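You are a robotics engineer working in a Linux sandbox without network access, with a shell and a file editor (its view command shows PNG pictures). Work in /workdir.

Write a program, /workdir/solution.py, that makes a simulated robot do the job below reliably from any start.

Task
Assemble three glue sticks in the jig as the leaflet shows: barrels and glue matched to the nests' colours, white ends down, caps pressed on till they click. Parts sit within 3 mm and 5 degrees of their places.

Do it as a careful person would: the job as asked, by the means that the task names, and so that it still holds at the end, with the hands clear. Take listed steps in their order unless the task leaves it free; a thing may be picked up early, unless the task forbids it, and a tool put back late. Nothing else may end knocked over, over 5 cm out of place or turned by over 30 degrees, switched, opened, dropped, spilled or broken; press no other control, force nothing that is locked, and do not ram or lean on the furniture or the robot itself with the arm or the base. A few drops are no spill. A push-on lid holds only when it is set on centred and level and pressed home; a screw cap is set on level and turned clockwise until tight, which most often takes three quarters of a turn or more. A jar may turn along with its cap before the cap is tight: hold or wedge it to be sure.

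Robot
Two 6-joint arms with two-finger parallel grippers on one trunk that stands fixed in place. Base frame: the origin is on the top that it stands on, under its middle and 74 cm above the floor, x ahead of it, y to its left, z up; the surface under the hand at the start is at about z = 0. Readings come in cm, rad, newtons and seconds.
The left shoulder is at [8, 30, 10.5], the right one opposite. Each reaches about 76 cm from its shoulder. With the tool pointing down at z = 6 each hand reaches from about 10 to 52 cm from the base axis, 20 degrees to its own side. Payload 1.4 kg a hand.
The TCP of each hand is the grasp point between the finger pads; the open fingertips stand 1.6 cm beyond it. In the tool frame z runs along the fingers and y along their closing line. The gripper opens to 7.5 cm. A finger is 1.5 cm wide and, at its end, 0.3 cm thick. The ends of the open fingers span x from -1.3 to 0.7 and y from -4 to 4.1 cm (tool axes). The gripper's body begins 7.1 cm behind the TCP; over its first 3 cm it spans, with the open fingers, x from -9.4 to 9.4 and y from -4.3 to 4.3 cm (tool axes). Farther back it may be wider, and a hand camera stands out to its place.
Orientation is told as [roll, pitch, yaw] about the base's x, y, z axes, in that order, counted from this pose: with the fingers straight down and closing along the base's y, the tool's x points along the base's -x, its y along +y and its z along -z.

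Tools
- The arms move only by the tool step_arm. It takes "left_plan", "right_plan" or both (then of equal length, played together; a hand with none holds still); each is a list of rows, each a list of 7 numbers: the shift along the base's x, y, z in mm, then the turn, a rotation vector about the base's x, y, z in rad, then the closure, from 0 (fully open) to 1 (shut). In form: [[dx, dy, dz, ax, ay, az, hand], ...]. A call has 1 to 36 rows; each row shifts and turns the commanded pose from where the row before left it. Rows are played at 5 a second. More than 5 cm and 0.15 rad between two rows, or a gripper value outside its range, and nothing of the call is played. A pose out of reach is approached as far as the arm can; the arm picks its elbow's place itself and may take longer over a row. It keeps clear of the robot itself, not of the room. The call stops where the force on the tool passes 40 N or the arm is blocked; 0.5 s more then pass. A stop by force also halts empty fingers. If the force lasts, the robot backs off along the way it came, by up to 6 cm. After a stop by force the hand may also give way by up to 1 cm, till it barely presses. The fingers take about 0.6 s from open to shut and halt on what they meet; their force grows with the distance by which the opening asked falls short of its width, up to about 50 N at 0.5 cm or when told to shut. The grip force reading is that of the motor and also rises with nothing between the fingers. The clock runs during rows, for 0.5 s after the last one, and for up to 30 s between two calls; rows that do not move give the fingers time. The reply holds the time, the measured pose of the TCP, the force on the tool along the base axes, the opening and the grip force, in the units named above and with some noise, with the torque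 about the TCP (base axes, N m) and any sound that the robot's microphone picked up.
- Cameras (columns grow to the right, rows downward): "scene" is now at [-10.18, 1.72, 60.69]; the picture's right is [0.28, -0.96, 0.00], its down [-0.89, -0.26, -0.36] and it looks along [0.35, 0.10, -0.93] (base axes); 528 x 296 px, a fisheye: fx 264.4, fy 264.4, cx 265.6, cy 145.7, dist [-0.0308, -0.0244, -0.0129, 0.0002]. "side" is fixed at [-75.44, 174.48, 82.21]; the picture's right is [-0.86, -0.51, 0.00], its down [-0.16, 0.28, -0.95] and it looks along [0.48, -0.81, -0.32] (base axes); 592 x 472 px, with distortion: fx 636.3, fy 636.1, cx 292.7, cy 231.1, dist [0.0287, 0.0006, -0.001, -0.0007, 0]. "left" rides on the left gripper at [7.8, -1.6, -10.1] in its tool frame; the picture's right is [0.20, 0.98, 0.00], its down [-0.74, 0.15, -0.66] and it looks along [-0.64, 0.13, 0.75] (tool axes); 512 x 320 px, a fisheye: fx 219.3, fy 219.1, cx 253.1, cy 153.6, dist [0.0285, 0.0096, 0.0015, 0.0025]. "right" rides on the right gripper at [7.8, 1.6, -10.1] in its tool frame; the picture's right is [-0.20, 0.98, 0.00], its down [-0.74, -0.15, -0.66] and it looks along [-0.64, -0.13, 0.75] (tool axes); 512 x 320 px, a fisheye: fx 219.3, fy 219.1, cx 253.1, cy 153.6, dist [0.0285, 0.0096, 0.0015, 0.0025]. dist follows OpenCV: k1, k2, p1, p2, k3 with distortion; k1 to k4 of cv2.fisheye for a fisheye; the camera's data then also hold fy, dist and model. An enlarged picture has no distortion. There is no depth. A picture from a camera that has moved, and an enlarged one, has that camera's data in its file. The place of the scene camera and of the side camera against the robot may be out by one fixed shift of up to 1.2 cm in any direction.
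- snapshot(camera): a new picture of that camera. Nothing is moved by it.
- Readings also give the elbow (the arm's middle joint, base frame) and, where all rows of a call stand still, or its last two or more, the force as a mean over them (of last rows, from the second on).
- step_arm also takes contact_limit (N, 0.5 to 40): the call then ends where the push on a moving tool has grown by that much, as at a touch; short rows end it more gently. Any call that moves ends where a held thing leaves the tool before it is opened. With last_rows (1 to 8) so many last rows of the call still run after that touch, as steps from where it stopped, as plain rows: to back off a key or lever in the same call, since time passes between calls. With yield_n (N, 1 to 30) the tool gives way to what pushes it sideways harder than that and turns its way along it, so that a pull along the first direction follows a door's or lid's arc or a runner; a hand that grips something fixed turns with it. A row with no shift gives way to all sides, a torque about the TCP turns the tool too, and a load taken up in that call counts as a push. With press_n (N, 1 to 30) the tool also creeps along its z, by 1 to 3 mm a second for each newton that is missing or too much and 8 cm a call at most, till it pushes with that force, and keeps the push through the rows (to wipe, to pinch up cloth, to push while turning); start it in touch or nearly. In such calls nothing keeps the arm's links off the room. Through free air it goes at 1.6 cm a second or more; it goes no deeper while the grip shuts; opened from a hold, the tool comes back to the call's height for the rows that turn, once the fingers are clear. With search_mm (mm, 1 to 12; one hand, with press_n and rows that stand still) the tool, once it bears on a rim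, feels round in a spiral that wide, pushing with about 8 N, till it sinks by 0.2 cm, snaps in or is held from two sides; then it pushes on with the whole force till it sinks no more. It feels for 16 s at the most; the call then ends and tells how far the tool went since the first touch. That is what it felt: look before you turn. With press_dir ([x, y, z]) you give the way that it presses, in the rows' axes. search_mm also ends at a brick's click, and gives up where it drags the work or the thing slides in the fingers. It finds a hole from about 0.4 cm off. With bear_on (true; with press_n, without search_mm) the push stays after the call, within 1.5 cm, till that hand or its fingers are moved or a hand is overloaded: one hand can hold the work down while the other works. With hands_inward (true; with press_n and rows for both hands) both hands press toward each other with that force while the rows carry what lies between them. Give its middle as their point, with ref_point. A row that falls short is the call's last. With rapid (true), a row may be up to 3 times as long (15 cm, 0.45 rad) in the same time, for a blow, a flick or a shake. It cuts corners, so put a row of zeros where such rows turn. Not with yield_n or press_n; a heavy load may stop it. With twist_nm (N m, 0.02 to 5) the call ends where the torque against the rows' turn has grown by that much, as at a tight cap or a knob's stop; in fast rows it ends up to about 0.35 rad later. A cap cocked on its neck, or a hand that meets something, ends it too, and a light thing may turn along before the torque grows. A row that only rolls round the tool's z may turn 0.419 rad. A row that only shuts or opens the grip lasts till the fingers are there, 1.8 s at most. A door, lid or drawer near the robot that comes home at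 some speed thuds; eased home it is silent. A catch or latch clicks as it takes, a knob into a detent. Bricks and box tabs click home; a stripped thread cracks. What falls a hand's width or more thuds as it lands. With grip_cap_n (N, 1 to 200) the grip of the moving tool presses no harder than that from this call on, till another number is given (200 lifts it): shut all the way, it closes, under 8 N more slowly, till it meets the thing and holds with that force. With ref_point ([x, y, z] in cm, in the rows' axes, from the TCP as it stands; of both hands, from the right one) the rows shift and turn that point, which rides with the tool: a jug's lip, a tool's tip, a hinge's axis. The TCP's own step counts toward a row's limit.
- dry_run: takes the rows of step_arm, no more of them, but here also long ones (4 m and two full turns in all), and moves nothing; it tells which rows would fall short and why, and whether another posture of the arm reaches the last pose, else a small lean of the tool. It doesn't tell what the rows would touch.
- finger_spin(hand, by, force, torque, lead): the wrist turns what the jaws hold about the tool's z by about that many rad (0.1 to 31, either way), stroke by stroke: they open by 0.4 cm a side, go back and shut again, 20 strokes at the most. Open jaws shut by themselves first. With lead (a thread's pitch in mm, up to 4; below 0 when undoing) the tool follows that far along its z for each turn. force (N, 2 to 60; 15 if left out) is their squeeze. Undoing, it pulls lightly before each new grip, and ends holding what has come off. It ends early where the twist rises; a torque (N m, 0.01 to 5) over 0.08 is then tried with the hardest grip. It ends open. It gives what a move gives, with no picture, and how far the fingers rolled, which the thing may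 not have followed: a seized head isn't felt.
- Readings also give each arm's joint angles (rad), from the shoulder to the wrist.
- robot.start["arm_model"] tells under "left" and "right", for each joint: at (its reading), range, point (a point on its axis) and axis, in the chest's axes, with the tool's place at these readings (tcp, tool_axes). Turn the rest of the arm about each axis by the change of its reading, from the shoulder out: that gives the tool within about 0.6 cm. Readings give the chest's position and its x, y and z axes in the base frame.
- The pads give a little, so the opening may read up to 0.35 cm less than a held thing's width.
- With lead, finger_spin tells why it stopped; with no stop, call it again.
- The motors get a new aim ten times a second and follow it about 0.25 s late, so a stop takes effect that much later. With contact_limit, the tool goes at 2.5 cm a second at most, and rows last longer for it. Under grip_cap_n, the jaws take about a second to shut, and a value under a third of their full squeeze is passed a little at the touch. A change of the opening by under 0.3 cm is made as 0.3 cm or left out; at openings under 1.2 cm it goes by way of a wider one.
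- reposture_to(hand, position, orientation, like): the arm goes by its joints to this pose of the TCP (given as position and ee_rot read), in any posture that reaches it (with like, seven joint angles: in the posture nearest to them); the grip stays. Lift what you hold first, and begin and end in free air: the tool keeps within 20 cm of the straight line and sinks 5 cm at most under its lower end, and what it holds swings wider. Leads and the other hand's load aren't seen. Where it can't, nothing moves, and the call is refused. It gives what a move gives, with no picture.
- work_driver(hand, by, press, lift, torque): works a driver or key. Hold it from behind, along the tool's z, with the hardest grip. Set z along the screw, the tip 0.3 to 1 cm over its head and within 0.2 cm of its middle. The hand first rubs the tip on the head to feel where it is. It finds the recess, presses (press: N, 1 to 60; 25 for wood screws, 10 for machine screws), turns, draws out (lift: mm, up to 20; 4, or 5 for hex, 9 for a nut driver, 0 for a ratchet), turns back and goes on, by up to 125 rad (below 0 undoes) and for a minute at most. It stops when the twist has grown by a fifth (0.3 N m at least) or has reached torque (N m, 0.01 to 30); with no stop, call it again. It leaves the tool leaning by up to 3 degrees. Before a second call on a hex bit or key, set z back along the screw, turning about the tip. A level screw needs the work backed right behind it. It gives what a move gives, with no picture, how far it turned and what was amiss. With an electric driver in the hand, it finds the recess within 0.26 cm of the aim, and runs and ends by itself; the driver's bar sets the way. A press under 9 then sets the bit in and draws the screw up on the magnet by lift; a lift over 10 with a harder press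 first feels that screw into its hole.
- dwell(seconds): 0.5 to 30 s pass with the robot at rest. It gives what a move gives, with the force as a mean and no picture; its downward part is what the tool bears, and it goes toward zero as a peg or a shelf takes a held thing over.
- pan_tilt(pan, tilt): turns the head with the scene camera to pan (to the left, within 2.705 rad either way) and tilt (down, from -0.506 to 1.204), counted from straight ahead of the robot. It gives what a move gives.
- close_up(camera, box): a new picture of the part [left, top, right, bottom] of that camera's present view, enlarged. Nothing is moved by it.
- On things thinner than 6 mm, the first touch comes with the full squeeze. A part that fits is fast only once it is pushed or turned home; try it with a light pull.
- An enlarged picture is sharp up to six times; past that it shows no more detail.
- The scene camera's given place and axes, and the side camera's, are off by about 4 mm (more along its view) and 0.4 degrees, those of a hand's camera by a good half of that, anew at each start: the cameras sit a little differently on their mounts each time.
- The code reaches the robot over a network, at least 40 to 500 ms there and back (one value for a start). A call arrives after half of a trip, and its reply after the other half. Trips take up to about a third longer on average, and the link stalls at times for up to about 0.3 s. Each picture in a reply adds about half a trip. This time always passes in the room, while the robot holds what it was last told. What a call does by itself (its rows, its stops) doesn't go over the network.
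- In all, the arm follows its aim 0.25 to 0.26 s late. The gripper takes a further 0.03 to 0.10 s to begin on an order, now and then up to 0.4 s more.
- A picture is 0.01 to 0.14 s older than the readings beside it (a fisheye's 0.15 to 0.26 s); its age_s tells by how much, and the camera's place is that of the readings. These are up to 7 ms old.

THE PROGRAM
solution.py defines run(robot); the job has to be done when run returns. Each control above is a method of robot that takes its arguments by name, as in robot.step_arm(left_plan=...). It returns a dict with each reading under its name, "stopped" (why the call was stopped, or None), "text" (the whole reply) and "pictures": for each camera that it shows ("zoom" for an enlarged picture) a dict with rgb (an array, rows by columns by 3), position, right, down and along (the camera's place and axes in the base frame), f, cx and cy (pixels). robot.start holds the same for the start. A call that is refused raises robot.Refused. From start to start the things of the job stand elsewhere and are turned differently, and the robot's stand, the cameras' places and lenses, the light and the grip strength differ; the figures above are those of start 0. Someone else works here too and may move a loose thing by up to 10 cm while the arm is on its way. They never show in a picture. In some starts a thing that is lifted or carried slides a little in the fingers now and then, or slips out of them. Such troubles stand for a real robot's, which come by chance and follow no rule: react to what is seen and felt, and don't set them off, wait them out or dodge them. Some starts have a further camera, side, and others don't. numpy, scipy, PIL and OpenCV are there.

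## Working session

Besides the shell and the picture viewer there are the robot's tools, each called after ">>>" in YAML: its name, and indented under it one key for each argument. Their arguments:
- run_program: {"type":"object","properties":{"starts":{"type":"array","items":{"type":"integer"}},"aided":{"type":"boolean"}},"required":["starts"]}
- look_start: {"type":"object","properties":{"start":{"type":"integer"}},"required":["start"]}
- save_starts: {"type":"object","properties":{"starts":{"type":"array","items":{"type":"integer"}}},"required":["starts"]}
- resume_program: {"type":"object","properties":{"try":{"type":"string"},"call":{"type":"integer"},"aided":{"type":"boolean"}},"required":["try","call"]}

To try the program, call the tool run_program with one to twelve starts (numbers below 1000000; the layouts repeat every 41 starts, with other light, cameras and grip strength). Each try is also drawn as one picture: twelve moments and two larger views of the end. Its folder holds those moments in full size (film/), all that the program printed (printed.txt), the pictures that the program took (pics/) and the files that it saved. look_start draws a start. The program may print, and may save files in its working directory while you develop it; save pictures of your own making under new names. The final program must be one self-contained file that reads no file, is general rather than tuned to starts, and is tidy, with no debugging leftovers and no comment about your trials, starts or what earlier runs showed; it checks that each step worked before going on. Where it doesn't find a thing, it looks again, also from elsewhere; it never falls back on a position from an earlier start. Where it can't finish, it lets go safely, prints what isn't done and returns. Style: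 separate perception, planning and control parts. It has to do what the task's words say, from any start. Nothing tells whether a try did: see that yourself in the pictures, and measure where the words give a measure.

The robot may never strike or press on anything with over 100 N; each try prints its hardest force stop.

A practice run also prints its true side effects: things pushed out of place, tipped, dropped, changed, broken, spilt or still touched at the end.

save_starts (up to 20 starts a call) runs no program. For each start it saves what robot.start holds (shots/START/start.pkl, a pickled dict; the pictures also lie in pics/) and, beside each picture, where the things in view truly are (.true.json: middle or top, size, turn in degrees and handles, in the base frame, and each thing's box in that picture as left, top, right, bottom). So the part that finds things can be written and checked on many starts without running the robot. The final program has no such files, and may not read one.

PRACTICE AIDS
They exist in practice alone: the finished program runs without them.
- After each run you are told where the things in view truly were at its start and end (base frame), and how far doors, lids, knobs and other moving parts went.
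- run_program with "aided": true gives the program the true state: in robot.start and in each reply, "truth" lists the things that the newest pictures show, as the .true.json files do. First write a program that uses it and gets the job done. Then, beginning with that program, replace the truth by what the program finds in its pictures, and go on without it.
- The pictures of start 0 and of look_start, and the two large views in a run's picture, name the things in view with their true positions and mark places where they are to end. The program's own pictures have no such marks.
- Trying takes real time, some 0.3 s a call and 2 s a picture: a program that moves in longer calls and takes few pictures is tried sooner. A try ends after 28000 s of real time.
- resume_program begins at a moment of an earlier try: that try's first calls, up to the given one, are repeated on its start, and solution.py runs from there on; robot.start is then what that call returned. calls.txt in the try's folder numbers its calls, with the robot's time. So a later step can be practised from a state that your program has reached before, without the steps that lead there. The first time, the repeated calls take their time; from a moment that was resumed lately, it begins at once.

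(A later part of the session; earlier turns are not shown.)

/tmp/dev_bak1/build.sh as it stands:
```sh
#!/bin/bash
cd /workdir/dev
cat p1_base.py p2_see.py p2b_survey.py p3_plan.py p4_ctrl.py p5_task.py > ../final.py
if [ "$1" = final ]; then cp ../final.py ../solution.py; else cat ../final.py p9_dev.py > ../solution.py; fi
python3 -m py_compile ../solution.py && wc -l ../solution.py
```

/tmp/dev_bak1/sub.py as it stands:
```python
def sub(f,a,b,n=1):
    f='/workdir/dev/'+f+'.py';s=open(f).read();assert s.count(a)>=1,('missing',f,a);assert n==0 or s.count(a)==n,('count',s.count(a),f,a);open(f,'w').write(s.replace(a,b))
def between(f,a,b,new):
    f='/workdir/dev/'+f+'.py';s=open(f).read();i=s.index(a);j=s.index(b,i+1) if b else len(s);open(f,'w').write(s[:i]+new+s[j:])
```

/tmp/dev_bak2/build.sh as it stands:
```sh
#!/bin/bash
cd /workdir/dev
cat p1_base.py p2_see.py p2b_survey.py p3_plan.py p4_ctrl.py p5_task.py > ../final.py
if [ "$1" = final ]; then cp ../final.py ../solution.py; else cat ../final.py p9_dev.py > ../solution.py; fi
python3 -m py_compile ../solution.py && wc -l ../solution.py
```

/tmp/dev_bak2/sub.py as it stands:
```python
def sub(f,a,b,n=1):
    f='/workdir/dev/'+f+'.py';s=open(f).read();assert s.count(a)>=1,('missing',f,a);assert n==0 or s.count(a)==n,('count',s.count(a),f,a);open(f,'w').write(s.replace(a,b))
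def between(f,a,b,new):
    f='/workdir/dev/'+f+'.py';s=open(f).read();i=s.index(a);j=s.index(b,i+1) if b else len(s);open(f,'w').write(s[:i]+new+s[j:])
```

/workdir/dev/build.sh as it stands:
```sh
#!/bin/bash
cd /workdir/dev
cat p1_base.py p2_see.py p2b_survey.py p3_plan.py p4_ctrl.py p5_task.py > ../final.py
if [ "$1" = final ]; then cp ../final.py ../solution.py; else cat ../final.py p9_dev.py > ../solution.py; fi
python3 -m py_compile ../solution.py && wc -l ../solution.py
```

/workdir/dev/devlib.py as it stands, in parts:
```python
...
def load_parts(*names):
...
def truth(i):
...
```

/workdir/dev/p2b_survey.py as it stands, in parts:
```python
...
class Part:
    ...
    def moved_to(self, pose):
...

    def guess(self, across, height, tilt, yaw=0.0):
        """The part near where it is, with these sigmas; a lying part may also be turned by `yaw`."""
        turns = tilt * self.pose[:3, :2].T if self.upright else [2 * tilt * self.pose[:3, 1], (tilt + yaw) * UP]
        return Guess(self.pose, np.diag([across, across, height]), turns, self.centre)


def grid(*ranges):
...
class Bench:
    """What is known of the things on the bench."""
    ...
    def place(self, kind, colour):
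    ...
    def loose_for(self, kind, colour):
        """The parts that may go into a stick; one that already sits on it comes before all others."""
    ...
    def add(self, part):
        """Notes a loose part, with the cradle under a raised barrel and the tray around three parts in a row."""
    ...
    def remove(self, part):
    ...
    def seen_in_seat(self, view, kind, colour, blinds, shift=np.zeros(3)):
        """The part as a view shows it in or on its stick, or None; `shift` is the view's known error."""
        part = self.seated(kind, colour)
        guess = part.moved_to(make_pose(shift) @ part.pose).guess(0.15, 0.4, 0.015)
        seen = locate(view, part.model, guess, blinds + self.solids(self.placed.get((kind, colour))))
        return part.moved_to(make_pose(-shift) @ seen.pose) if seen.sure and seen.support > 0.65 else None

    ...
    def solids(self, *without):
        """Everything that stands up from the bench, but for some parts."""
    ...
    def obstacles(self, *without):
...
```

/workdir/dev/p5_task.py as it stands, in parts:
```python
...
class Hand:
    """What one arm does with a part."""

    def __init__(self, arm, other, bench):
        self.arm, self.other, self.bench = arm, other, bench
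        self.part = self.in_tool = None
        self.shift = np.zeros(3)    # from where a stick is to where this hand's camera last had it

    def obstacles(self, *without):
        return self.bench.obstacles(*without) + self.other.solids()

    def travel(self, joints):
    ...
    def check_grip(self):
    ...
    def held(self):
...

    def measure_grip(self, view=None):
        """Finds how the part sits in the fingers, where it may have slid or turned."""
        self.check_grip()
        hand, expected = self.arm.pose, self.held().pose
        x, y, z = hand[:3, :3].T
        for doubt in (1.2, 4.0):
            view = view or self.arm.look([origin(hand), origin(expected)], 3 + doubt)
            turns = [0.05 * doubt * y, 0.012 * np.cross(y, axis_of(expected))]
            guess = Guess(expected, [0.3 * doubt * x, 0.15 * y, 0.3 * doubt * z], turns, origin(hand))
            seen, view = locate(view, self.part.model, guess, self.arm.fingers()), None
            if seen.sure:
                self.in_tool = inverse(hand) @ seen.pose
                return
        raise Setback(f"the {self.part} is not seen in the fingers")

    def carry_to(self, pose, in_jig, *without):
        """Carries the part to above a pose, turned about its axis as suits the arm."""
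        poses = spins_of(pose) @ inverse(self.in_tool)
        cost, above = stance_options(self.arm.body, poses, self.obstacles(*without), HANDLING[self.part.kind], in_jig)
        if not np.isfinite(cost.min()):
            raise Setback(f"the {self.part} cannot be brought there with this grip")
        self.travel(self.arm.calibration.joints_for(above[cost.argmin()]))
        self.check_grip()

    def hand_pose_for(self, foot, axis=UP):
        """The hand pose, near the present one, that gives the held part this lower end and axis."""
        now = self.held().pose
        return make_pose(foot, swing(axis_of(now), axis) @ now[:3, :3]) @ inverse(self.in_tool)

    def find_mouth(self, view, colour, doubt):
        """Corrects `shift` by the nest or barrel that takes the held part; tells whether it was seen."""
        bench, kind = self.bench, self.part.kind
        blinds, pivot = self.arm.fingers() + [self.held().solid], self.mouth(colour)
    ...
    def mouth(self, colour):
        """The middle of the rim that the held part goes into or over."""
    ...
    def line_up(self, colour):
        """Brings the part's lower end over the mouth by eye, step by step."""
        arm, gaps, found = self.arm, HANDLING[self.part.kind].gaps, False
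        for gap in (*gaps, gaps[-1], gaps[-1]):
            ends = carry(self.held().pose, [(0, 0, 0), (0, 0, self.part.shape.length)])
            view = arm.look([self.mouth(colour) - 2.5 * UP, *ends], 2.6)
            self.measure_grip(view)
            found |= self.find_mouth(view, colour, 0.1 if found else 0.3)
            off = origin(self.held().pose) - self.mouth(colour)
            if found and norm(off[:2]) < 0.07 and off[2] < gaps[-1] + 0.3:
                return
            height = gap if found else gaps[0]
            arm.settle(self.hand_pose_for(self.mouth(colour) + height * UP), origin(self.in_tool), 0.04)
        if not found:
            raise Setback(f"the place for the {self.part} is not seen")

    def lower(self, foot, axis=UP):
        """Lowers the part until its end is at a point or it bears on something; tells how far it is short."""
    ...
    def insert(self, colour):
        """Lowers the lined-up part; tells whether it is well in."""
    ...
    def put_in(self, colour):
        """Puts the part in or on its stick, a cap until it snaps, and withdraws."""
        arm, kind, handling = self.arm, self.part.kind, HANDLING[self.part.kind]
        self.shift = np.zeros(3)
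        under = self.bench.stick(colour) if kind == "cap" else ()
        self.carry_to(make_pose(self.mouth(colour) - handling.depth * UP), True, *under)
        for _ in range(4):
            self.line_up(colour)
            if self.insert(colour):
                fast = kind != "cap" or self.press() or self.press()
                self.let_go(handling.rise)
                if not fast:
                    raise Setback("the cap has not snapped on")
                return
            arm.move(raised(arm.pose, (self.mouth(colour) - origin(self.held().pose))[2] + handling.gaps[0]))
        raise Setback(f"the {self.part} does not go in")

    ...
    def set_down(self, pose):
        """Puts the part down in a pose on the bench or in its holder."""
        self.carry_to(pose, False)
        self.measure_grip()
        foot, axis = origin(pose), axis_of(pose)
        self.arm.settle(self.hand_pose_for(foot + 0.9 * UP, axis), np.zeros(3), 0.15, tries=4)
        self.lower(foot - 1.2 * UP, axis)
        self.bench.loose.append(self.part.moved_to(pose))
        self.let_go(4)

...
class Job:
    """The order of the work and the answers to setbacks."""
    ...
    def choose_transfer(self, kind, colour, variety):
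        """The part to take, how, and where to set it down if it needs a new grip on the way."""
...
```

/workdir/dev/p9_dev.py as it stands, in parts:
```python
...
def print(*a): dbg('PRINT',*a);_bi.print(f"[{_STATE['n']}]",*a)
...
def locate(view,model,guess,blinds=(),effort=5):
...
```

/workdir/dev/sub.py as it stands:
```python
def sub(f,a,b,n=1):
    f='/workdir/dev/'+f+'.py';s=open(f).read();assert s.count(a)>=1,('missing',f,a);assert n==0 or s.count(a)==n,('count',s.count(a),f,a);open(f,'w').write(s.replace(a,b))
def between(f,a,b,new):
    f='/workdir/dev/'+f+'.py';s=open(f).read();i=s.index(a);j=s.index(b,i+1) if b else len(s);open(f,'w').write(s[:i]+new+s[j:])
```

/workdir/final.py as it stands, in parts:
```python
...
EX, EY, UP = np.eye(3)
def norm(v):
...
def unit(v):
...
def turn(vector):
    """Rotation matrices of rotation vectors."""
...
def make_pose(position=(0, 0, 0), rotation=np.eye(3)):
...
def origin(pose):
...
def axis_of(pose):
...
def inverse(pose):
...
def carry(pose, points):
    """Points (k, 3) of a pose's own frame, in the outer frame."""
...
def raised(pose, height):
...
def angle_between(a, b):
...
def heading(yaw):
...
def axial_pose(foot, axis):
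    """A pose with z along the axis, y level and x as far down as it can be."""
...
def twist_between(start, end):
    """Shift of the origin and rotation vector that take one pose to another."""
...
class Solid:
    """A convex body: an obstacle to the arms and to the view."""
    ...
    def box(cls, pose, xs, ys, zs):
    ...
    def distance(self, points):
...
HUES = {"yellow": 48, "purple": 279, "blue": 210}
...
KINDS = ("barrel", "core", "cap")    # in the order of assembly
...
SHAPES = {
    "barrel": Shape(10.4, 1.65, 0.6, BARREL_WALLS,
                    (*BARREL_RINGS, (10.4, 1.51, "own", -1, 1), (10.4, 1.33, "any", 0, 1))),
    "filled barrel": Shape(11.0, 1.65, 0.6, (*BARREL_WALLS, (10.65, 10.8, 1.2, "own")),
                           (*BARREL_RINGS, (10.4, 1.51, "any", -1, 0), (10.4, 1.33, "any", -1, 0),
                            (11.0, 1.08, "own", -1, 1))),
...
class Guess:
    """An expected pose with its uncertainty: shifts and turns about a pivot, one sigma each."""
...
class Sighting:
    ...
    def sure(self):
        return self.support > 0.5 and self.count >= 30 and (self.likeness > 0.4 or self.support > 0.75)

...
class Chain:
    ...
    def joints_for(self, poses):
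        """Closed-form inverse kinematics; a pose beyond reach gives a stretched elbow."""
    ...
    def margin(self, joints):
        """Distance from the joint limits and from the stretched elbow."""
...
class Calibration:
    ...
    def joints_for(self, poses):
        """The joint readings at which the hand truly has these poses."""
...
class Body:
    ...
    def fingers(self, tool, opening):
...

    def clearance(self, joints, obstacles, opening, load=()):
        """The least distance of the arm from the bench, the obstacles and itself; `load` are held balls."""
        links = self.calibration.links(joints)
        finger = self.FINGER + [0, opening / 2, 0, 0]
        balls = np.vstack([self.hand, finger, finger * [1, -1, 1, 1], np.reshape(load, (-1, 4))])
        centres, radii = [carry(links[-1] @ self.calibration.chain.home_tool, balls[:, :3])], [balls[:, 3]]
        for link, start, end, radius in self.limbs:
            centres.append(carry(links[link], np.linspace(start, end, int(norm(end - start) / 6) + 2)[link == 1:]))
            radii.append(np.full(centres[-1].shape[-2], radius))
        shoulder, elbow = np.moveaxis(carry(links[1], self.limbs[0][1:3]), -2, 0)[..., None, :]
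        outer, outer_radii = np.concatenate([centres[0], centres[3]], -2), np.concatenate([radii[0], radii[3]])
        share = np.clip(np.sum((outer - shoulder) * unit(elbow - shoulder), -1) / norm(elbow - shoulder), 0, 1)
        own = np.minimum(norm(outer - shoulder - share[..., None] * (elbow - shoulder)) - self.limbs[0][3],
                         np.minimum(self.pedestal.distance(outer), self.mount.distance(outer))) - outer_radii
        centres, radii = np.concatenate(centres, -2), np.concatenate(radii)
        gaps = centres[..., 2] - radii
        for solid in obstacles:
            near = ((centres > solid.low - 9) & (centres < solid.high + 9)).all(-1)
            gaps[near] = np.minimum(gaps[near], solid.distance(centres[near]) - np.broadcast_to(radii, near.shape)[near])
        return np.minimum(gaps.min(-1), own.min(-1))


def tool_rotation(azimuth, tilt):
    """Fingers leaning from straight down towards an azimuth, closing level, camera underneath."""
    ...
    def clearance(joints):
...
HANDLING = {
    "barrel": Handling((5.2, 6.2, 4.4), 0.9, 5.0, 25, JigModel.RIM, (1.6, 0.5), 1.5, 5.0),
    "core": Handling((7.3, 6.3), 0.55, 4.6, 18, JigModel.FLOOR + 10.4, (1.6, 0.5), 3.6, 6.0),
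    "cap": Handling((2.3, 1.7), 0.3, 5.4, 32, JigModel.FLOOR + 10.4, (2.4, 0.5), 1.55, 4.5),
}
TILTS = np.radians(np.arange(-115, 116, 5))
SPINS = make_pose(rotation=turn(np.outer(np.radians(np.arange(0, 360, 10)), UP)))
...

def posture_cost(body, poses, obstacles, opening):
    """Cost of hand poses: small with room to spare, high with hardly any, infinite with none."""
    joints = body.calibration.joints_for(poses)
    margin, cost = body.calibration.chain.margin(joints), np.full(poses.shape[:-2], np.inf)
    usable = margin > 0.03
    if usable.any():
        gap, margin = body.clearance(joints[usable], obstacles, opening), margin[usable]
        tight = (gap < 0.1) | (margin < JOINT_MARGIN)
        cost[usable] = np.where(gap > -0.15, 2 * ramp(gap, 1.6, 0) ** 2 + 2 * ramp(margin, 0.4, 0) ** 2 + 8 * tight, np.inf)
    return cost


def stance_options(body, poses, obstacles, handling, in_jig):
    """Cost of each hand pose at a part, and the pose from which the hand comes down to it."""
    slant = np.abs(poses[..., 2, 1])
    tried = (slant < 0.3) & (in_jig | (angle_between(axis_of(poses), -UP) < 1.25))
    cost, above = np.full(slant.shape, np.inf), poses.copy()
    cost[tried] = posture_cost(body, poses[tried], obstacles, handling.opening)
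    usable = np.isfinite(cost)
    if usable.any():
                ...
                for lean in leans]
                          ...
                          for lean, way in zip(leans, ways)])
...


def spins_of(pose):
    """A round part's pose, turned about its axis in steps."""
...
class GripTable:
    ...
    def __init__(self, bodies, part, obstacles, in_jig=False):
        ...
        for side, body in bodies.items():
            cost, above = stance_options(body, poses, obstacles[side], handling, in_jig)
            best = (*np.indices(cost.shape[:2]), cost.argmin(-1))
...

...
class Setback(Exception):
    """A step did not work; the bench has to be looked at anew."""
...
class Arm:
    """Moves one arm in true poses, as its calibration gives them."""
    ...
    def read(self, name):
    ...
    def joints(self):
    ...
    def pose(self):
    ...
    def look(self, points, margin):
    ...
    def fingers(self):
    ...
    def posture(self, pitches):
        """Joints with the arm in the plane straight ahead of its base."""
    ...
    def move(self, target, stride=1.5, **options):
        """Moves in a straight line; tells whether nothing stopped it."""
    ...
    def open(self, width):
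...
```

```bash
cd /workdir; cat > /tmp/e.py <<'EOF'
exec(open('/workdir/dev/sub.py').read())
# fingers checked open and shut
sub('p3_plan','''    def clearance(self, joints, obstacles, opening, load=()):
        """The least distance of the arm from the bench, the obstacles and itself; `load` are held balls."""
        links = self.calibration.links(joints)
        finger = self.FINGER + [0, opening / 2, 0, 0]
''','''    def clearance(self, joints, obstacles, openings, load=()):
        """The least distance of the arm from the bench, the obstacles and itself; `load` are held balls."""
        links = self.calibration.links(joints)
        finger = np.vstack([self.FINGER + [0, opening / 2, 0, 0] for opening in np.atleast_1d(openings)])
''')
sub('p3_plan','''def posture_cost(body, poses, obstacles, opening):''','''def posture_cost(body, poses, obstacles, openings):''')
sub('p3_plan','''body.clearance(joints[usable], obstacles, opening), margin''','''body.clearance(joints[usable], obstacles, openings), margin''')
sub('p3_plan','''def stance_options(body, poses, obstacles, handling, in_jig):
    """Cost of each hand pose at a part, and the pose from which the hand comes down to it."""
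    slant = np.abs(poses[..., 2, 1])
''','''def stance_options(body, poses, obstacles, kind, in_jig):
    """Cost of each hand pose at a part, and the pose from which the hand comes down to it."""
    handling, slant = HANDLING[kind], np.abs(poses[..., 2, 1])
''')
sub('p3_plan','''posture_cost(body, poses[tried], obstacles, handling.opening)''','''posture_cost(body, poses[tried], obstacles, (handling.opening, 2 * SHAPES[kind].radius))''')
sub('p3_plan','''stance_options(body, poses, obstacles[side], handling, in_jig)''','''stance_options(body, poses, obstacles[side], part.kind, in_jig)''')
sub('p3_plan','''(5.2, 6.2, 4.4), 0.9''','''(5.2, 4.4, 6.2, 3.4), 0.9''')
sub('p3_plan','''(7.3, 6.3), 0.55''','''(7.3, 6.3, 4.4, 2.6), 0.55''')
sub('p2_see','''self.count >= 30 and (self.likeness > 0.4 or self.support > 0.75)''','''self.count >= 30 and self.merit > 0.72''')
sub('p2b_survey','''[2 * tilt * self.pose[:3, 1]''','''[4 * tilt * self.pose[:3, 1]''')
sub('p2b_survey','''        return part.moved_to(make_pose(-shift) @ seen.pose) if seen.sure and seen.support > 0.65 else None''','''        needed = 0.75 if kind == "core" else 0.55    # the rim of an empty barrel is much like a core's
        return part.moved_to(make_pose(-shift) @ seen.pose) if seen.sure and seen.support > needed else None''')
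between('p5_task','    def measure_grip(self, view=None):','    def hand_pose_for(','''    def measure_grip(self, view=None):
        """Finds how the part sits in the fingers; tells whether it has neither slid nor turned much."""
        self.check_grip()
        hand, before, misses = self.arm.pose, self.held().pose, 0
        x, y, z = hand[:3, :3].T
        for _ in range(5):
            expected, (slide, pivot) = self.held().pose, self.GRIP_DOUBTS[misses]
            view = view or self.arm.look([origin(hand), origin(expected)], 3 + 3.5 * slide)
            turns = [pivot * y, 0.012 * np.cross(y, axis_of(expected))]
            guess = Guess(expected, [slide * x, 0.15 * y, slide * z], turns, origin(hand))
            seen, view = locate(view, self.part.model, guess, self.arm.fingers()), None
            if seen.sure:
                self.in_tool = inverse(hand) @ seen.pose
                if angle_between(axis_of(seen.pose), axis_of(expected)) < 0.08:
                    change = twist_between(before, seen.pose)
                    return norm(change[:3]) < 1.5 and norm(change[3:]) < 0.2
            misses = min(misses + 1, len(self.GRIP_DOUBTS) - 1) if not seen.sure else misses
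        raise Setback(f"the {self.part} is not seen in the fingers")

    def carry_to(self, pose, in_jig, *without):
        """Carries the part to above a pose, turned about its axis as suits the arm."""
        for _ in range(3):
            poses = spins_of(pose) @ inverse(self.in_tool)
            cost, above = stance_options(self.arm.body, poses, self.obstacles(*without), self.part.kind, in_jig)
            if not np.isfinite(cost.min()):
                break
            self.travel(self.arm.calibration.joints_for(above[cost.argmin()]))
            if self.measure_grip():
                return
        raise Setback(f"the {self.part} cannot be brought there with this grip")

''')
sub('p5_task','''    """What one arm does with a part."""
''','''    """What one arm does with a part."""
    GRIP_DOUBTS = (0.35, 0.06), (1.0, 0.25), (1.0, 0.6)    # how far a held part may have slid and turned
''')
sub('p5_task','''        self.carry_to(pose, False)
        self.measure_grip()
''','''        self.carry_to(pose, False)
''')
sub('p5_task','''        """Brings the part's lower end over the mouth by eye, step by step."""''','''        """Brings the part's lower end over the mouth by eye, step by step; tells whether it is there."""''')
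sub('p5_task','''            self.measure_grip(view)
''','''            if not self.measure_grip(view):
                return False
''')
sub('p5_task','''off[2] < gaps[-1] + 0.3:
                return
''','''off[2] < gaps[-1] + 0.3:
                break
''')
sub('p5_task','''        if not found:
            raise Setback(f"the place for the {self.part} is not seen")
''','''        if not found:
            raise Setback(f"the place for the {self.part} is not seen")
        return True
''')
sub('p5_task','''        self.carry_to(make_pose(self.mouth(colour) - handling.depth * UP), True, *under)
        for _ in range(4):
            self.line_up(colour)
            if self.insert(colour):
''','''        for _ in range(4):
            self.carry_to(make_pose(self.mouth(colour) - handling.depth * UP), True, *under)
            if self.line_up(colour) and self.insert(colour):
''')
sub('p5_task','''            arm.move(raised(arm.pose, (self.mouth(colour) - origin(self.held().pose))[2] + handling.gaps[0]))''','''            arm.move(raised(arm.pose, max((self.mouth(colour) - origin(self.held().pose))[2] + handling.gaps[0], 0)))''')
EOF
python3 /tmp/e.py; dev/build.sh; cat dev/t_plan.py
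```

```text
1858 ../solution.py
exec(open('/workdir/dev/devlib.py').read());exec(load_parts('p1_base','p2_see','p2b_survey','p3_plan'))
np.set_printoptions(precision=2,suppress=True,linewidth=200)
def world(i):
    s=pickle.load(open(f'/workdir/shots/{i}/start.pkl','rb'));T=truth(i);bodies={}
    for side in ('left','right'):
        ch=Chain(s,side);cam=inverse(ch.home_tool)@camera_pose(s['pictures'][side]);bodies[side]=Body(Calibration(ch),cam)
    yj=[t for t in T if t['name']=='blue stick barrel'][0]['centre'][1]-29
    bench=Bench(make_pose([28,yj,0]),('yellow','purple','blue'))
    lf=[t for t in T if t['name']=='leaflet'];lf=lf[0] if lf else dict(centre=[50,yj,0],yaw=-90)
    yaw=np.radians(lf['yaw']+90);bench.leaflet=make_pose(np.array([*lf['centre'][:2],0])-9.65*heading(yaw),turn(yaw*UP))
    for t in T:
        k=t['name'].split()[-1];c=np.array(t['centre'])
        if k in SHAPES:
            ax=EX if k=='barrel' else UP
            bench.loose.append(Part(k,t['name'].split()[0] if k!='cap' else None,axial_pose(c-SHAPES[k].length/2*ax,ax)));bench.note_holder(bench.loose[-1])
    return s,bodies,bench,yj
if __name__=='__main__':
  for i in map(int,sys.argv[1:]):
    s,bodies,bench,yj=world(i);out=f'{i:2d} yj{yj:4.0f} ';t0=time.time()
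    for side,b in bodies.items():
        ch=b.calibration.chain;tuck=np.array([ch.home[0],-0.3,1.85,1.2,1.57,0]);g=b.clearance(np.linspace(ch.home,tuck,20),bench.obstacles(),7.5)
        sw=np.linspace(tuck,tuck*[0,1,1,1,1,1]+[-2.2 if side=='left' else 2.2,0,0,0,0,0],20)
        out+=f'[{g[0]:.1f} {g.min():.1f} {b.clearance(sw,bench.obstacles(),7.5).min():.1f} v{len(plan_views(b,bench.jig,bench.obstacles()))}]'
    for k in ('barrel','core','cap'):
        for col in ('blue','purple','yellow'):
            H=HANDLING[k];p=[p for p in bench.loose if p.kind==k and p.colour in(col,None)][0]
            obs=bench.obstacles(p);own=[v for (kk,cc),v in bench.placed.items() if cc==col and k=='cap'];obt=bench.obstacles(p,*own)
            src=GripTable(bodies,p,dict(left=obs,right=obs));tg=GripTable(bodies,p.moved_to(make_pose(bench.nests[col]+(H.mouth-H.depth)*UP)),dict(left=obt,right=obt),True)
            tr=src.transfer_to(tg)
            if np.isfinite(tr.cost):
                g=np.degrees(angle_between(axis_of(tr.release),-UP));out+=f' {tr.side[0]}{tr.cost:3.1f},{g:2.0f}'
            else: out+=' NONE   '
            if tr.cost>5:
                spots=carry(bench.jig,grid((-16,13,4),(-36,45,4),(0,1)));d=np.min([o.distance(spots+.2*UP) for o in bench.obstacles()+[b.mount for b in bodies.values()]],0)
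                c,first,pose=plan_relay(bodies,p,src,tg,spots[d>7.5],dict(left=obs,right=obs))
                out+=f'(R{c:.1f})' if first is None else f'(R{c:.1f} {first.cost:.1f} {origin(pose)[:2].round()})'
            bench.loose=[o for o in bench.loose if o is not p];bench.placed[k,col]=bench.seated(k,col)
        out+=' |'
    print(out,round(time.time()-t0,1),flush=True)
```

```bash
cd /workdir; cat > dev/t_plan.py <<'EOF'
exec(open('/workdir/dev/devlib.py').read());exec(load_parts('p1_base','p2_see','p2b_survey','p3_plan','p4_ctrl','p5_task'))
np.set_printoptions(precision=1,suppress=True,linewidth=200)
class R: pass
def world(i):
    r=R();r.start=s=pickle.load(open(f'/workdir/shots/{i}/start.pkl','rb'));T=truth(i);job=Job(r)
    yj=[t for t in T if t['name']=='blue stick barrel'][0]['centre'][1]-29
    bench=job.lookout.bench=Bench(make_pose([28,yj,0]),('yellow','purple','blue'))
    lf=[t for t in T if t['name']=='leaflet'];lf=lf[0] if lf else dict(centre=[50,yj,0],yaw=-90)
    yaw=np.radians(lf['yaw']+90);bench.leaflet=make_pose(np.array([*lf['centre'][:2],0])-9.65*heading(yaw),turn(yaw*UP))
    for t in T:
        k=t['name'].split()[-1];c=np.array(t['centre'])
        if k in SHAPES:
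            ax=EX if k=='barrel' else UP
            bench.add(Part(k,t['name'].split()[0] if k!='cap' else None,axial_pose(c-SHAPES[k].length/2*ax,ax)))
    L,Rr=job.arms.values();job.hands={'left':Hand(L,Rr,bench),'right':Hand(Rr,L,bench)}
    for a in job.arms.values():
        j=np.array(s[a.side+'_joint angles'],float);j[a.chain.used]=a.posture(Arm.REARED);a.reading=dict(s,**{a.side+'_joint angles':j})
    spots=carry(bench.jig,grid((-16,13,4),(-36,45,4),(0,1)));rack=Solid.box(bench.jig,(-5,6),(18,40),(0,1))
    d=np.min([o.distance(spots+.2*UP) for o in [rack]+bench.obstacles()+[a.body.mount for a in job.arms.values()]],0);job.lookout.staging=spots[d>6.5]
    return job,bench,yj
def show(job,k,col):
    t=time.time()
    try: p,tr,st=job.choose_transfer(k,col,0)
    except Setback: return None,' NONE'
    ip=inverse(p.pose)@tr.grasp;g=np.degrees(angle_between(axis_of(ip),-UP));o=f' {tr.side[0]}{tr.cost:3.1f},h{ip[2,3]:.0f},{g:2.0f}'
    if st is not None:
        bench=job.bench;bench.remove(p);q=p.moved_to(st);bench.loose.append(q);others=[x for x in bench.loose if x.kind=='cap' and x is not q and k=='cap']
        for x in others: bench.remove(x)
        p,o2=show(job,k,col);o+='R'+o2[1:];bench.loose+=others
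    return p,o
if __name__=='__main__':
  for i in map(int,sys.argv[1:]):
    job,bench,yj=world(i);out=f'{i:2d} yj{yj:4.0f}';t0=time.time()
    for k in KINDS:
        for col in ('yellow','purple','blue'):
            if not bench.loose_for(k,col): out+=' unseen';bench.place(k,col);continue
            p,o=show(job,k,col);out+=o
            bench.remove(p or bench.loose_for(k,col)[0]);bench.place(k,col)
        out+=' |'
    print(out,round(time.time()-t0),flush=True)
EOF
(timeout 560 python3 dev/t_plan.py 0 1 2 3 4 5 6 7 8 > /tmp/p1.txt 2>&1 & timeout 560 python3 dev/t_plan.py 9 12 13 17 24 29 33 34 > /tmp/p2.txt 2>&1; wait); cat /tmp/p1.txt /tmp/p2.txt
```

```text
 0 yj   0 l3.0,h4,65 l3.8,h4,65 l3.8,h4,65 | l0.2,h7,35 l1.7,h7,60 l0.1,h7,30 | r0.7,h2,25 r0.7,h2,20 r0.6,h2,20 | 15
 1 yj -20 l4.3,h6,75 l4.6,h4,70 r1.6,h5,105Rr1.7,h5,60 | r0.1,h7,30 r0.1,h7,30 r0.5,h7,25 | r0.7,h2,15 r0.8,h2,20 r3.1,h2,40 | 51
 2 yj  -5 l1.5,h5,90Rl1.3,h5,65 l3.9,h4,65 l1.5,h5,90Rr2.3,h5,70 | r0.3,h7,30 r0.1,h7,30 l0.1,h7,35 | r0.7,h2,25 r0.7,h2,20 r1.1,h2,20 | 48
 3 yj  20 l3.5,h4,65 l4.3,h4,65 l3.7,h4,65 | l0.1,h7,30 l0.1,h7,30 l0.0,h7,30 | l0.7,h2,20 l0.7,h2,20 r0.7,h2,25 | 19
 4 yj -20 l4.2,h6,75 l4.5,h4,70 r1.6,h5,105Rr2.0,h5,65 | r0.1,h7,30 r0.1,h7,30 r0.1,h7,30 | r0.6,h2,20 r0.7,h2,25 r0.8,h2,15 | 27
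 5 yj   0 l1.2,h5,100Rr2.0,h5,65 l1.2,h5,100Rr1.7,h5,65 l1.2,h5,100Rr2.5,h5,60 | r0.4,h7,30 r0.1,h7,30 r0.1,h7,30 | r0.7,h2,25 r0.7,h2,20 r0.7,h2,15 | 55
 6 yj  10 l3.3,h4,65 l3.8,h4,65 l1.3,h5,105Rr1.4,h5,60 | l0.1,h7,30 l0.0,h7,30 l0.0,h7,30 | r1.0,h2,35 r0.8,h2,25 r0.6,h2,20 | 31
 7 yj  10 l3.3,h4,65 l3.8,h4,65 l4.8,h6,70 | l0.1,h7,30 l0.0,h7,30 l0.0,h7,30 | l0.8,h2,20 r0.6,h2,25 r0.3,h2,20 | 33
 8 yj   0 l3.5,h5,70 l3.8,h4,65 l4.1,h5,70 | l0.7,h7,40 r0.7,h7, 5Rr0.0,h7,30 r0.1,h7,30 | r0.7,h2,25 r0.7,h2,20 r0.3,h2,20 | 31
 9 yj  -5 l1.5,h5,90Rl1.3,h5,65 l3.9,h4,65 l1.5,h5,90Rr2.3,h5,70 | r2.1,h7,20 r0.2,h7,30 l0.4,h7,40 | r0.7,h2,20 r0.6,h2,20 r0.8,h2,20 | 52
12 yj  20 l1.4,h5,95Rl1.6,h5,60 l4.3,h4,65 l3.9,h5,70 | l0.1,h7,30 l0.1,h7,30 l0.0,h7,30 | l0.7,h2,20 l1.0,h2,25 r0.8,h2,25 | 29
13 yj  10 l3.3,h4,65 l3.8,h4,65 l3.7,h4,65 | l0.1,h7,30 l0.0,h7,30 l0.0,h7,30 | l0.9,h2,20 r0.7,h2,25 r0.6,h2,20 | 18
17 yj   0 l3.0,h4,65 l3.8,h4,65 l3.5,h5,60Rr0.2,h5,50 | l0.1,h7,30 l0.3,h7,35 l0.1,h7,30 | r0.8,h2,25 r0.7,h2,15 r0.6,h2,20 | 36
24 yj  10 l1.7,h5,115Rr1.1,h5,60 l3.8,h4,65 l1.7,h4,115Rr1.4,h5,60 | l0.1,h7,30 l0.0,h7,30 l0.0,h7,30 | r1.0,h2,35 r0.8,h2,25 r1.0,h2,20 | 51
29 yj -20 l1.4,h5,100Rl1.3,h5,65 l1.2,h5,100Rr2.3,h5,65 r1.6,h5,105Rr2.0,h5,65 | r0.1,h7,30 r0.1,h7,30 r0.2,h7,30 | r0.7,h2,20 r0.7,h2,20 r0.7,h2,20 | 53
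33 yj  20 l1.4,h5,95Rl1.6,h5,60 l4.3,h4,65 l1.4,h5,100Rl2.6,h5,65 | l0.1,h7,30 l0.1,h7,30 l0.0,h7,30 | l0.7,h2,20 l0.7,h2,20 r0.7,h2,25 | 37
34 yj -20 l4.2,h6,75 l4.5,h4,70 r1.8,h5,100Rr1.6,h5,60 | r0.1,h7,30 r0.1,h7,30 r0.2,h7,30 | r0.7,h2,20 r0.7,h2,20 r1.3,h2,25 | 41
```

```bash
cd /workdir; cat > dev/t_fall.py <<'EOF'
exec(open('/workdir/dev/t_plan.py').read().split("if __name__")[0])
kind=sys.argv[1];rng=np.random.default_rng(int(sys.argv[2]))
for trial in range(int(sys.argv[3])):
    i=rng.integers(41);job,bench,yj=world(i);t0=time.time()
    for k in KINDS[:KINDS.index(kind)]:
        for col in HUES:
            for p in bench.loose_for(k,col)[:1]: bench.remove(p)
            bench.place(k,col)
    c=[p for p in bench.loose if p.kind==kind]
    if not c: continue
    p=c[rng.integers(len(c))];bench.remove(p);sh=p.shape;col=p.colour or 'purple'
    others=[o for o in bench.loose if o.kind==kind]
    while 1:
        ax=heading(np.array(rng.uniform(0,6.28)))
        if kind=='core': ax=unit(ax+0.1*UP);q=p.moved_to(axial_pose(origin(p.pose)*[1,1,0]+rng.uniform(0,2)*ax+1.55*UP,ax))
        elif kind=='cap':
            ctr=p.centre*[1,1,0]+np.r_[rng.uniform(-1.5,1.5,2),0]
            q=p.moved_to(axial_pose(ctr+2.2*UP-1.45*ax,ax) if trial%2 else axial_pose(ctr+3.3*UP,-UP))
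        else: q=p.moved_to(axial_pose(np.r_[rng.uniform(14,40),yj+rng.uniform(-10,40),1.65]-5.2*ax,ax))
        pts=carry(q.pose,np.outer(np.linspace(0,sh.length,8),UP))
        if min(s.distance(pts).min() for s in bench.solids()+[bench.plate])>sh.radius: break
    if kind=='cap':
        for o in others: bench.remove(o);bench.holders[str(id(o))]=[o.solid]
    bench.loose.append(q);_,o=show(job,kind,col)
    print(i,kind,q.centre,axis_of(q.pose),o,round(time.time()-t0),flush=True)
EOF
(timeout 560 python3 dev/t_fall.py core 0 24 > /tmp/p1.txt 2>&1 & timeout 560 python3 dev/t_fall.py cap 0 20 > /tmp/p2.txt 2>&1; wait); cat /tmp/p1.txt /tmp/p2.txt
```

```text
34 core [ 22.3 -46.4   2. ] [-0.1  1.   0.1]  r6.0,h3,95Rr2.4,h7,60 13
3 core [ 16.8 -10.5   2.2] [ 0.4 -0.9  0.1]  r2.2,h7,60 1
20 core [ 16.6 -61.    2.1] [-0.1 -1.   0.1]  r1.9,h7,75 1
22 core [ 25.5 -21.2   2. ] [ 0.4 -0.9  0.1]  r2.8,h7,65 1
16 core [ 26.9 -40.3   2.1] [1.  0.2 0.1]  r1.6,h7,75 1
34 core [ 24.  -45.1   2. ] [1.  0.2 0.1]  r1.7,h7,70 1
0 core [ 16.4 -23.6   2.1] [-0.6 -0.8  0.1]  NONE 8
31 core [ 26.5 -17.5   2.2] [ 1.  -0.   0.1]  r1.9,h6,80 1
15 core [ 13.5 -28.7   2.1] [-0.6 -0.8  0.1]  NONE 16
28 core [ 25.  -31.2   2.1] [0.7 0.7 0.1]  r2.1,h7,75 1
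34 core [ 27.6 -54.8   2.2] [ 0.8 -0.6  0.1]  r2.1,h7,80 1
21 core [ 10.  -57.3   2.1] [-0.9 -0.4  0.1]  r1.4,h7,60 1
29 core [  6.2 -50.6   2.1] [-0.5  0.8  0.1]  r3.6,h7,50Rr0.1,h7,30 14
13 core [17.5 -1.4  2.1] [0.1 1.  0.1]  r1.7,h7,85 1
1 core [ 14.6 -52.    2.1] [ 0.5 -0.9  0.1]  r2.1,h7,70 1
12 core [16.5 -9.5  2. ] [ 0.7 -0.7  0.1]  r3.7,h7,70 1
27 core [ 19.2 -12.8   2.1] [0.6 0.8 0.1]  r2.6,h7,85 1
36 core [ 19.7 -15.9   2. ] [0.1 1.  0.1]  r4.4,h7,75 1
23 core [ 15.2 -37.8   2. ] [-0.9 -0.5  0.1]  r18.2,h4,70Rl2.6,h7,75 14
36 core [ 21.2 -14.4   2.2] [0.3 0.9 0.1]  l6.9,h7,70 11
1 core [ 13.8 -48.8   2.1] [0.8 0.6 0.1]  NONE 17
31 core [13.8 -3.1  2.2] [-0.9  0.4  0.1]  r3.7,h6,95 1
8 core [ 12.3 -30.5   2.1] [-0.9  0.5  0.1]  NONE 12
14 core [16.9 -2.6  2.1] [ 0.9 -0.3  0.1]  l3.5,h7,75 1
34 cap [ 38.  -51.1   1.9] [-0. -0. -1.]  NONE 7
7 cap [ 29.1 -23.2   2.2] [ 0.9 -0.5  0. ]  r4.0,h2,60 1
25 cap [ 37.  -21.7   1.9] [-0. -0. -1.]  NONE 5
16 cap [ 35.  -56.1   2.2] [1.  0.2 0. ]  r4.7,h2,75 6
3 cap [ 30.3 -13.3   1.9] [-0. -0. -1.]  NONE 3
16 cap [ 37.6 -43.    2.2] [0.7 0.7 0. ]  r4.2,h2,75 1
10 cap [37.6 -7.6  1.9] [-0. -0. -1.]  NONE 8
15 cap [ 39.5 -37.1   2.2] [-0.6 -0.8  0. ]  r2.9,h2,55 1
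35 cap [ 36.7 -35.7   1.9] [-0. -0. -1.]  NONE 8
17 cap [ 32.8 -32.    2.2] [ 0.8 -0.6  0. ]  r13.2,h2,85 8
27 cap [ 31.1 -24.6   1.9] [-0. -0. -1.]  NONE 6
31 cap [ 33.6 -21.4   2.2] [ 0.8 -0.6  0. ]  r4.8,h2,90 3
1 cap [ 45.2 -44.8   1.9] [-0. -0. -1.]  NONE 9
32 cap [ 35.2 -25.1   2.2] [0.9 0.4 0. ]  r4.9,h2,90 5
35 cap [ 36.8 -42.3   1.9] [-0. -0. -1.]  NONE 8
23 cap [ 35.6 -21.6   2.2] [0.3 0.9 0. ]  r4.8,h2,75 8
36 cap [ 36.1 -21.6   1.9] [-0. -0. -1.]  NONE 6
1 cap [ 43.1 -49.5   2.2] [-0.9  0.4  0. ]  r2.7,h2,80Rr2.0,h2,60 10
2 cap [ 47.2 -32.1   1.9] [-0. -0. -1.]  NONE 8
0 cap [ 34.9 -33.8   2.2] [ 0. -1.  0.]  r4.5,h2,90 1
```

```bash
cd /workdir; cat > /tmp/e.py <<'EOF'
exec(open('/workdir/dev/sub.py').read())
sub('p3_plan','TILTS = np.radians(np.arange(-115, 116, 5))','TILTS = np.radians(np.arange(-175, 181, 5))')
sub('p3_plan','(in_jig | (angle_between(axis_of(poses), -UP) < 1.25))','(angle_between(axis_of(poses), -UP) < (1.9 if in_jig else 1.25))')
sub('p3_plan','(2.3, 1.7), 0.3','(2.3, 1.7, 0.8), 0.3')
EOF
python3 /tmp/e.py; cat > /tmp/t.py <<'EOF'
exec(open('/workdir/dev/t_plan.py').read().split("if __name__")[0])
np.set_printoptions(precision=2,suppress=True,linewidth=200)
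job,bench,yj=world(0);a=job.arms['right'];ch=a.chain
print('limits',ch.limits.T,'\npoints',ch.points,'\naxes',ch.axes,'\nwrist',ch.wrist,'home',ch.home,origin(ch.home_tool))
# reach map near the base: for each radius and lean, joint margin and self clearance
for r in (7,9,11,13,15,17):
    row=''
    for lean in (-50,-35,-20,-10,0,10,20):
        best=[]
        for flip in (0,np.pi):
            P=make_pose([8+r,-30,2.6],tool_rotation(np.array(flip),np.radians(np.array(lean*(1 if flip==0 else -1),float))))
            j=a.calibration.joints_for(P[None]);best.append(f'{ch.margin(j)[0]:5.2f}/{a.body.clearance(j,[],4.6)[0]:4.1f}')
        row+=f' [{lean}] '+' '.join(best)
    print(r,row)
EOF
python3 /tmp/t.py;  timeout 500 python3 dev/t_fall.py cap 0 10
```

```text
limits [[-2.58 -1.54  0.03 -1.54  0.03 -2.06]
 [ 3.02  2.06  3.05  1.54  3.11  2.06]] 
points [[  6.01 -30.01   6.44]
 [  8.01 -29.99  10.53]
 [ 19.77 -29.91  34.17]
 [ 44.95 -29.72  35.66]
 [ 48.74 -29.7   28.17]
 [ 44.71 -29.7   24.73]] 
axes [[ 0.    0.    1.  ]
 [-0.01  1.    0.  ]
 [-0.01  1.    0.  ]
 [-0.01  1.    0.  ]
 [-1.   -0.01  0.02]
 [-0.02  0.01 -1.  ]] 
wrist [ 44.79 -29.73  28.26] home [0.01 0.46 1.29 1.41 1.56 0.01] [ 40.02 -29.6   11.73]
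7  [-50]  0.21/-1.7 -1.08/ 0.2 [-35]  0.31/-2.1 -1.08/-1.9 [-20]  0.41/-3.8 -1.08/-4.4 [-10]  0.45/-4.9 -1.08/-6.2 [0]  0.46/-5.4 -1.08/-6.3 [10]  0.38/-4.9 -1.08/-7.3 [20]  0.32/-5.1 -0.21/-7.3
9  [-50]  0.17/-1.7 -1.08/ 0.8 [-35]  0.29/-0.8 -1.08/-0.1 [-20]  0.41/-2.3 -1.08/-2.6 [-10]  0.48/-3.6 -1.08/-4.6 [0]  0.51/-4.9 -1.08/-6.1 [10]  0.42/-5.4 -1.08/-7.3 [20]  0.34/-5.6 -1.08/-7.4
11  [-50]  0.12/-1.7 -1.08/ 0.8 [-35]  0.27/ 0.5 -1.08/ 1.0 [-20]  0.41/-0.9 -1.08/-0.8 [-10]  0.49/-2.2 -1.08/-2.7 [0]  0.56/-3.7 -1.08/-4.2 [10]  0.46/-5.1 -1.08/-6.0 [20]  0.37/-5.6 -1.08/-6.3
13  [-50]  0.08/-1.7 -1.08/ 0.8 [-35]  0.24/ 0.9 -1.08/ 1.0 [-20]  0.40/ 0.6 -1.08/ 0.9 [-10]  0.50/-0.6 -1.08/-0.7 [0]  0.60/-2.1 -1.08/-2.2 [10]  0.51/-3.9 -1.08/-4.1 [20]  0.40/-5.2 -1.08/-5.1
15  [-50]  0.03/-1.7 -1.08/ 0.8 [-35]  0.20/ 0.9 -1.08/ 1.0 [-20]  0.38/ 1.1 -1.08/ 0.9 [-10]  0.50/ 1.0 -1.08/ 0.9 [0]  0.61/-0.4 -1.08/-0.2 [10]  0.57/-2.3 -1.08/-2.1 [20]  0.45/-3.8 -1.08/-3.3
17  [-50] -0.02/-1.7 -1.08/ 0.8 [-35]  0.17/ 0.9 -1.08/ 1.0 [-20]  0.36/ 1.1 -1.08/ 0.9 [-10]  0.49/ 1.0 -1.08/ 0.9 [0]  0.62/ 0.9 -1.08/ 0.9 [10]  0.63/-0.5 -1.08/-0.1 [20]  0.50/-2.1 -1.08/-1.8
34 cap [ 38.  -51.1   1.9] [-0. -0. -1.]  NONE 8
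7 cap [ 29.1 -23.2   2.2] [ 0.9 -0.5  0. ]  r4.0,h2,60 1
25 cap [ 37.  -21.7   1.9] [-0. -0. -1.]  NONE 5
16 cap [ 35.  -56.1   2.2] [1.  0.2 0. ]  r4.7,h2,75 6
3 cap [ 30.3 -13.3   1.9] [-0. -0. -1.]  l12.7,h1,140Rl2.4,h2,70 4
16 cap [ 37.6 -43.    2.2] [0.7 0.7 0. ]  r4.2,h2,75 1
10 cap [37.6 -7.6  1.9] [-0. -0. -1.]  r15.5,h1,140Rr2.3,h2,60 9
15 cap [ 39.5 -37.1   2.2] [-0.6 -0.8  0. ]  r2.9,h2,55 1
35 cap [ 36.7 -35.7   1.9] [-0. -0. -1.]  r12.6,h1,140Rr3.0,h2,70 10
17 cap [ 32.8 -32.    2.2] [ 0.8 -0.6  0. ]  r6.1,h1,80 9
```

```bash
cd /workdir; dev/build.sh
```

```text
1858 ../solution.py
```

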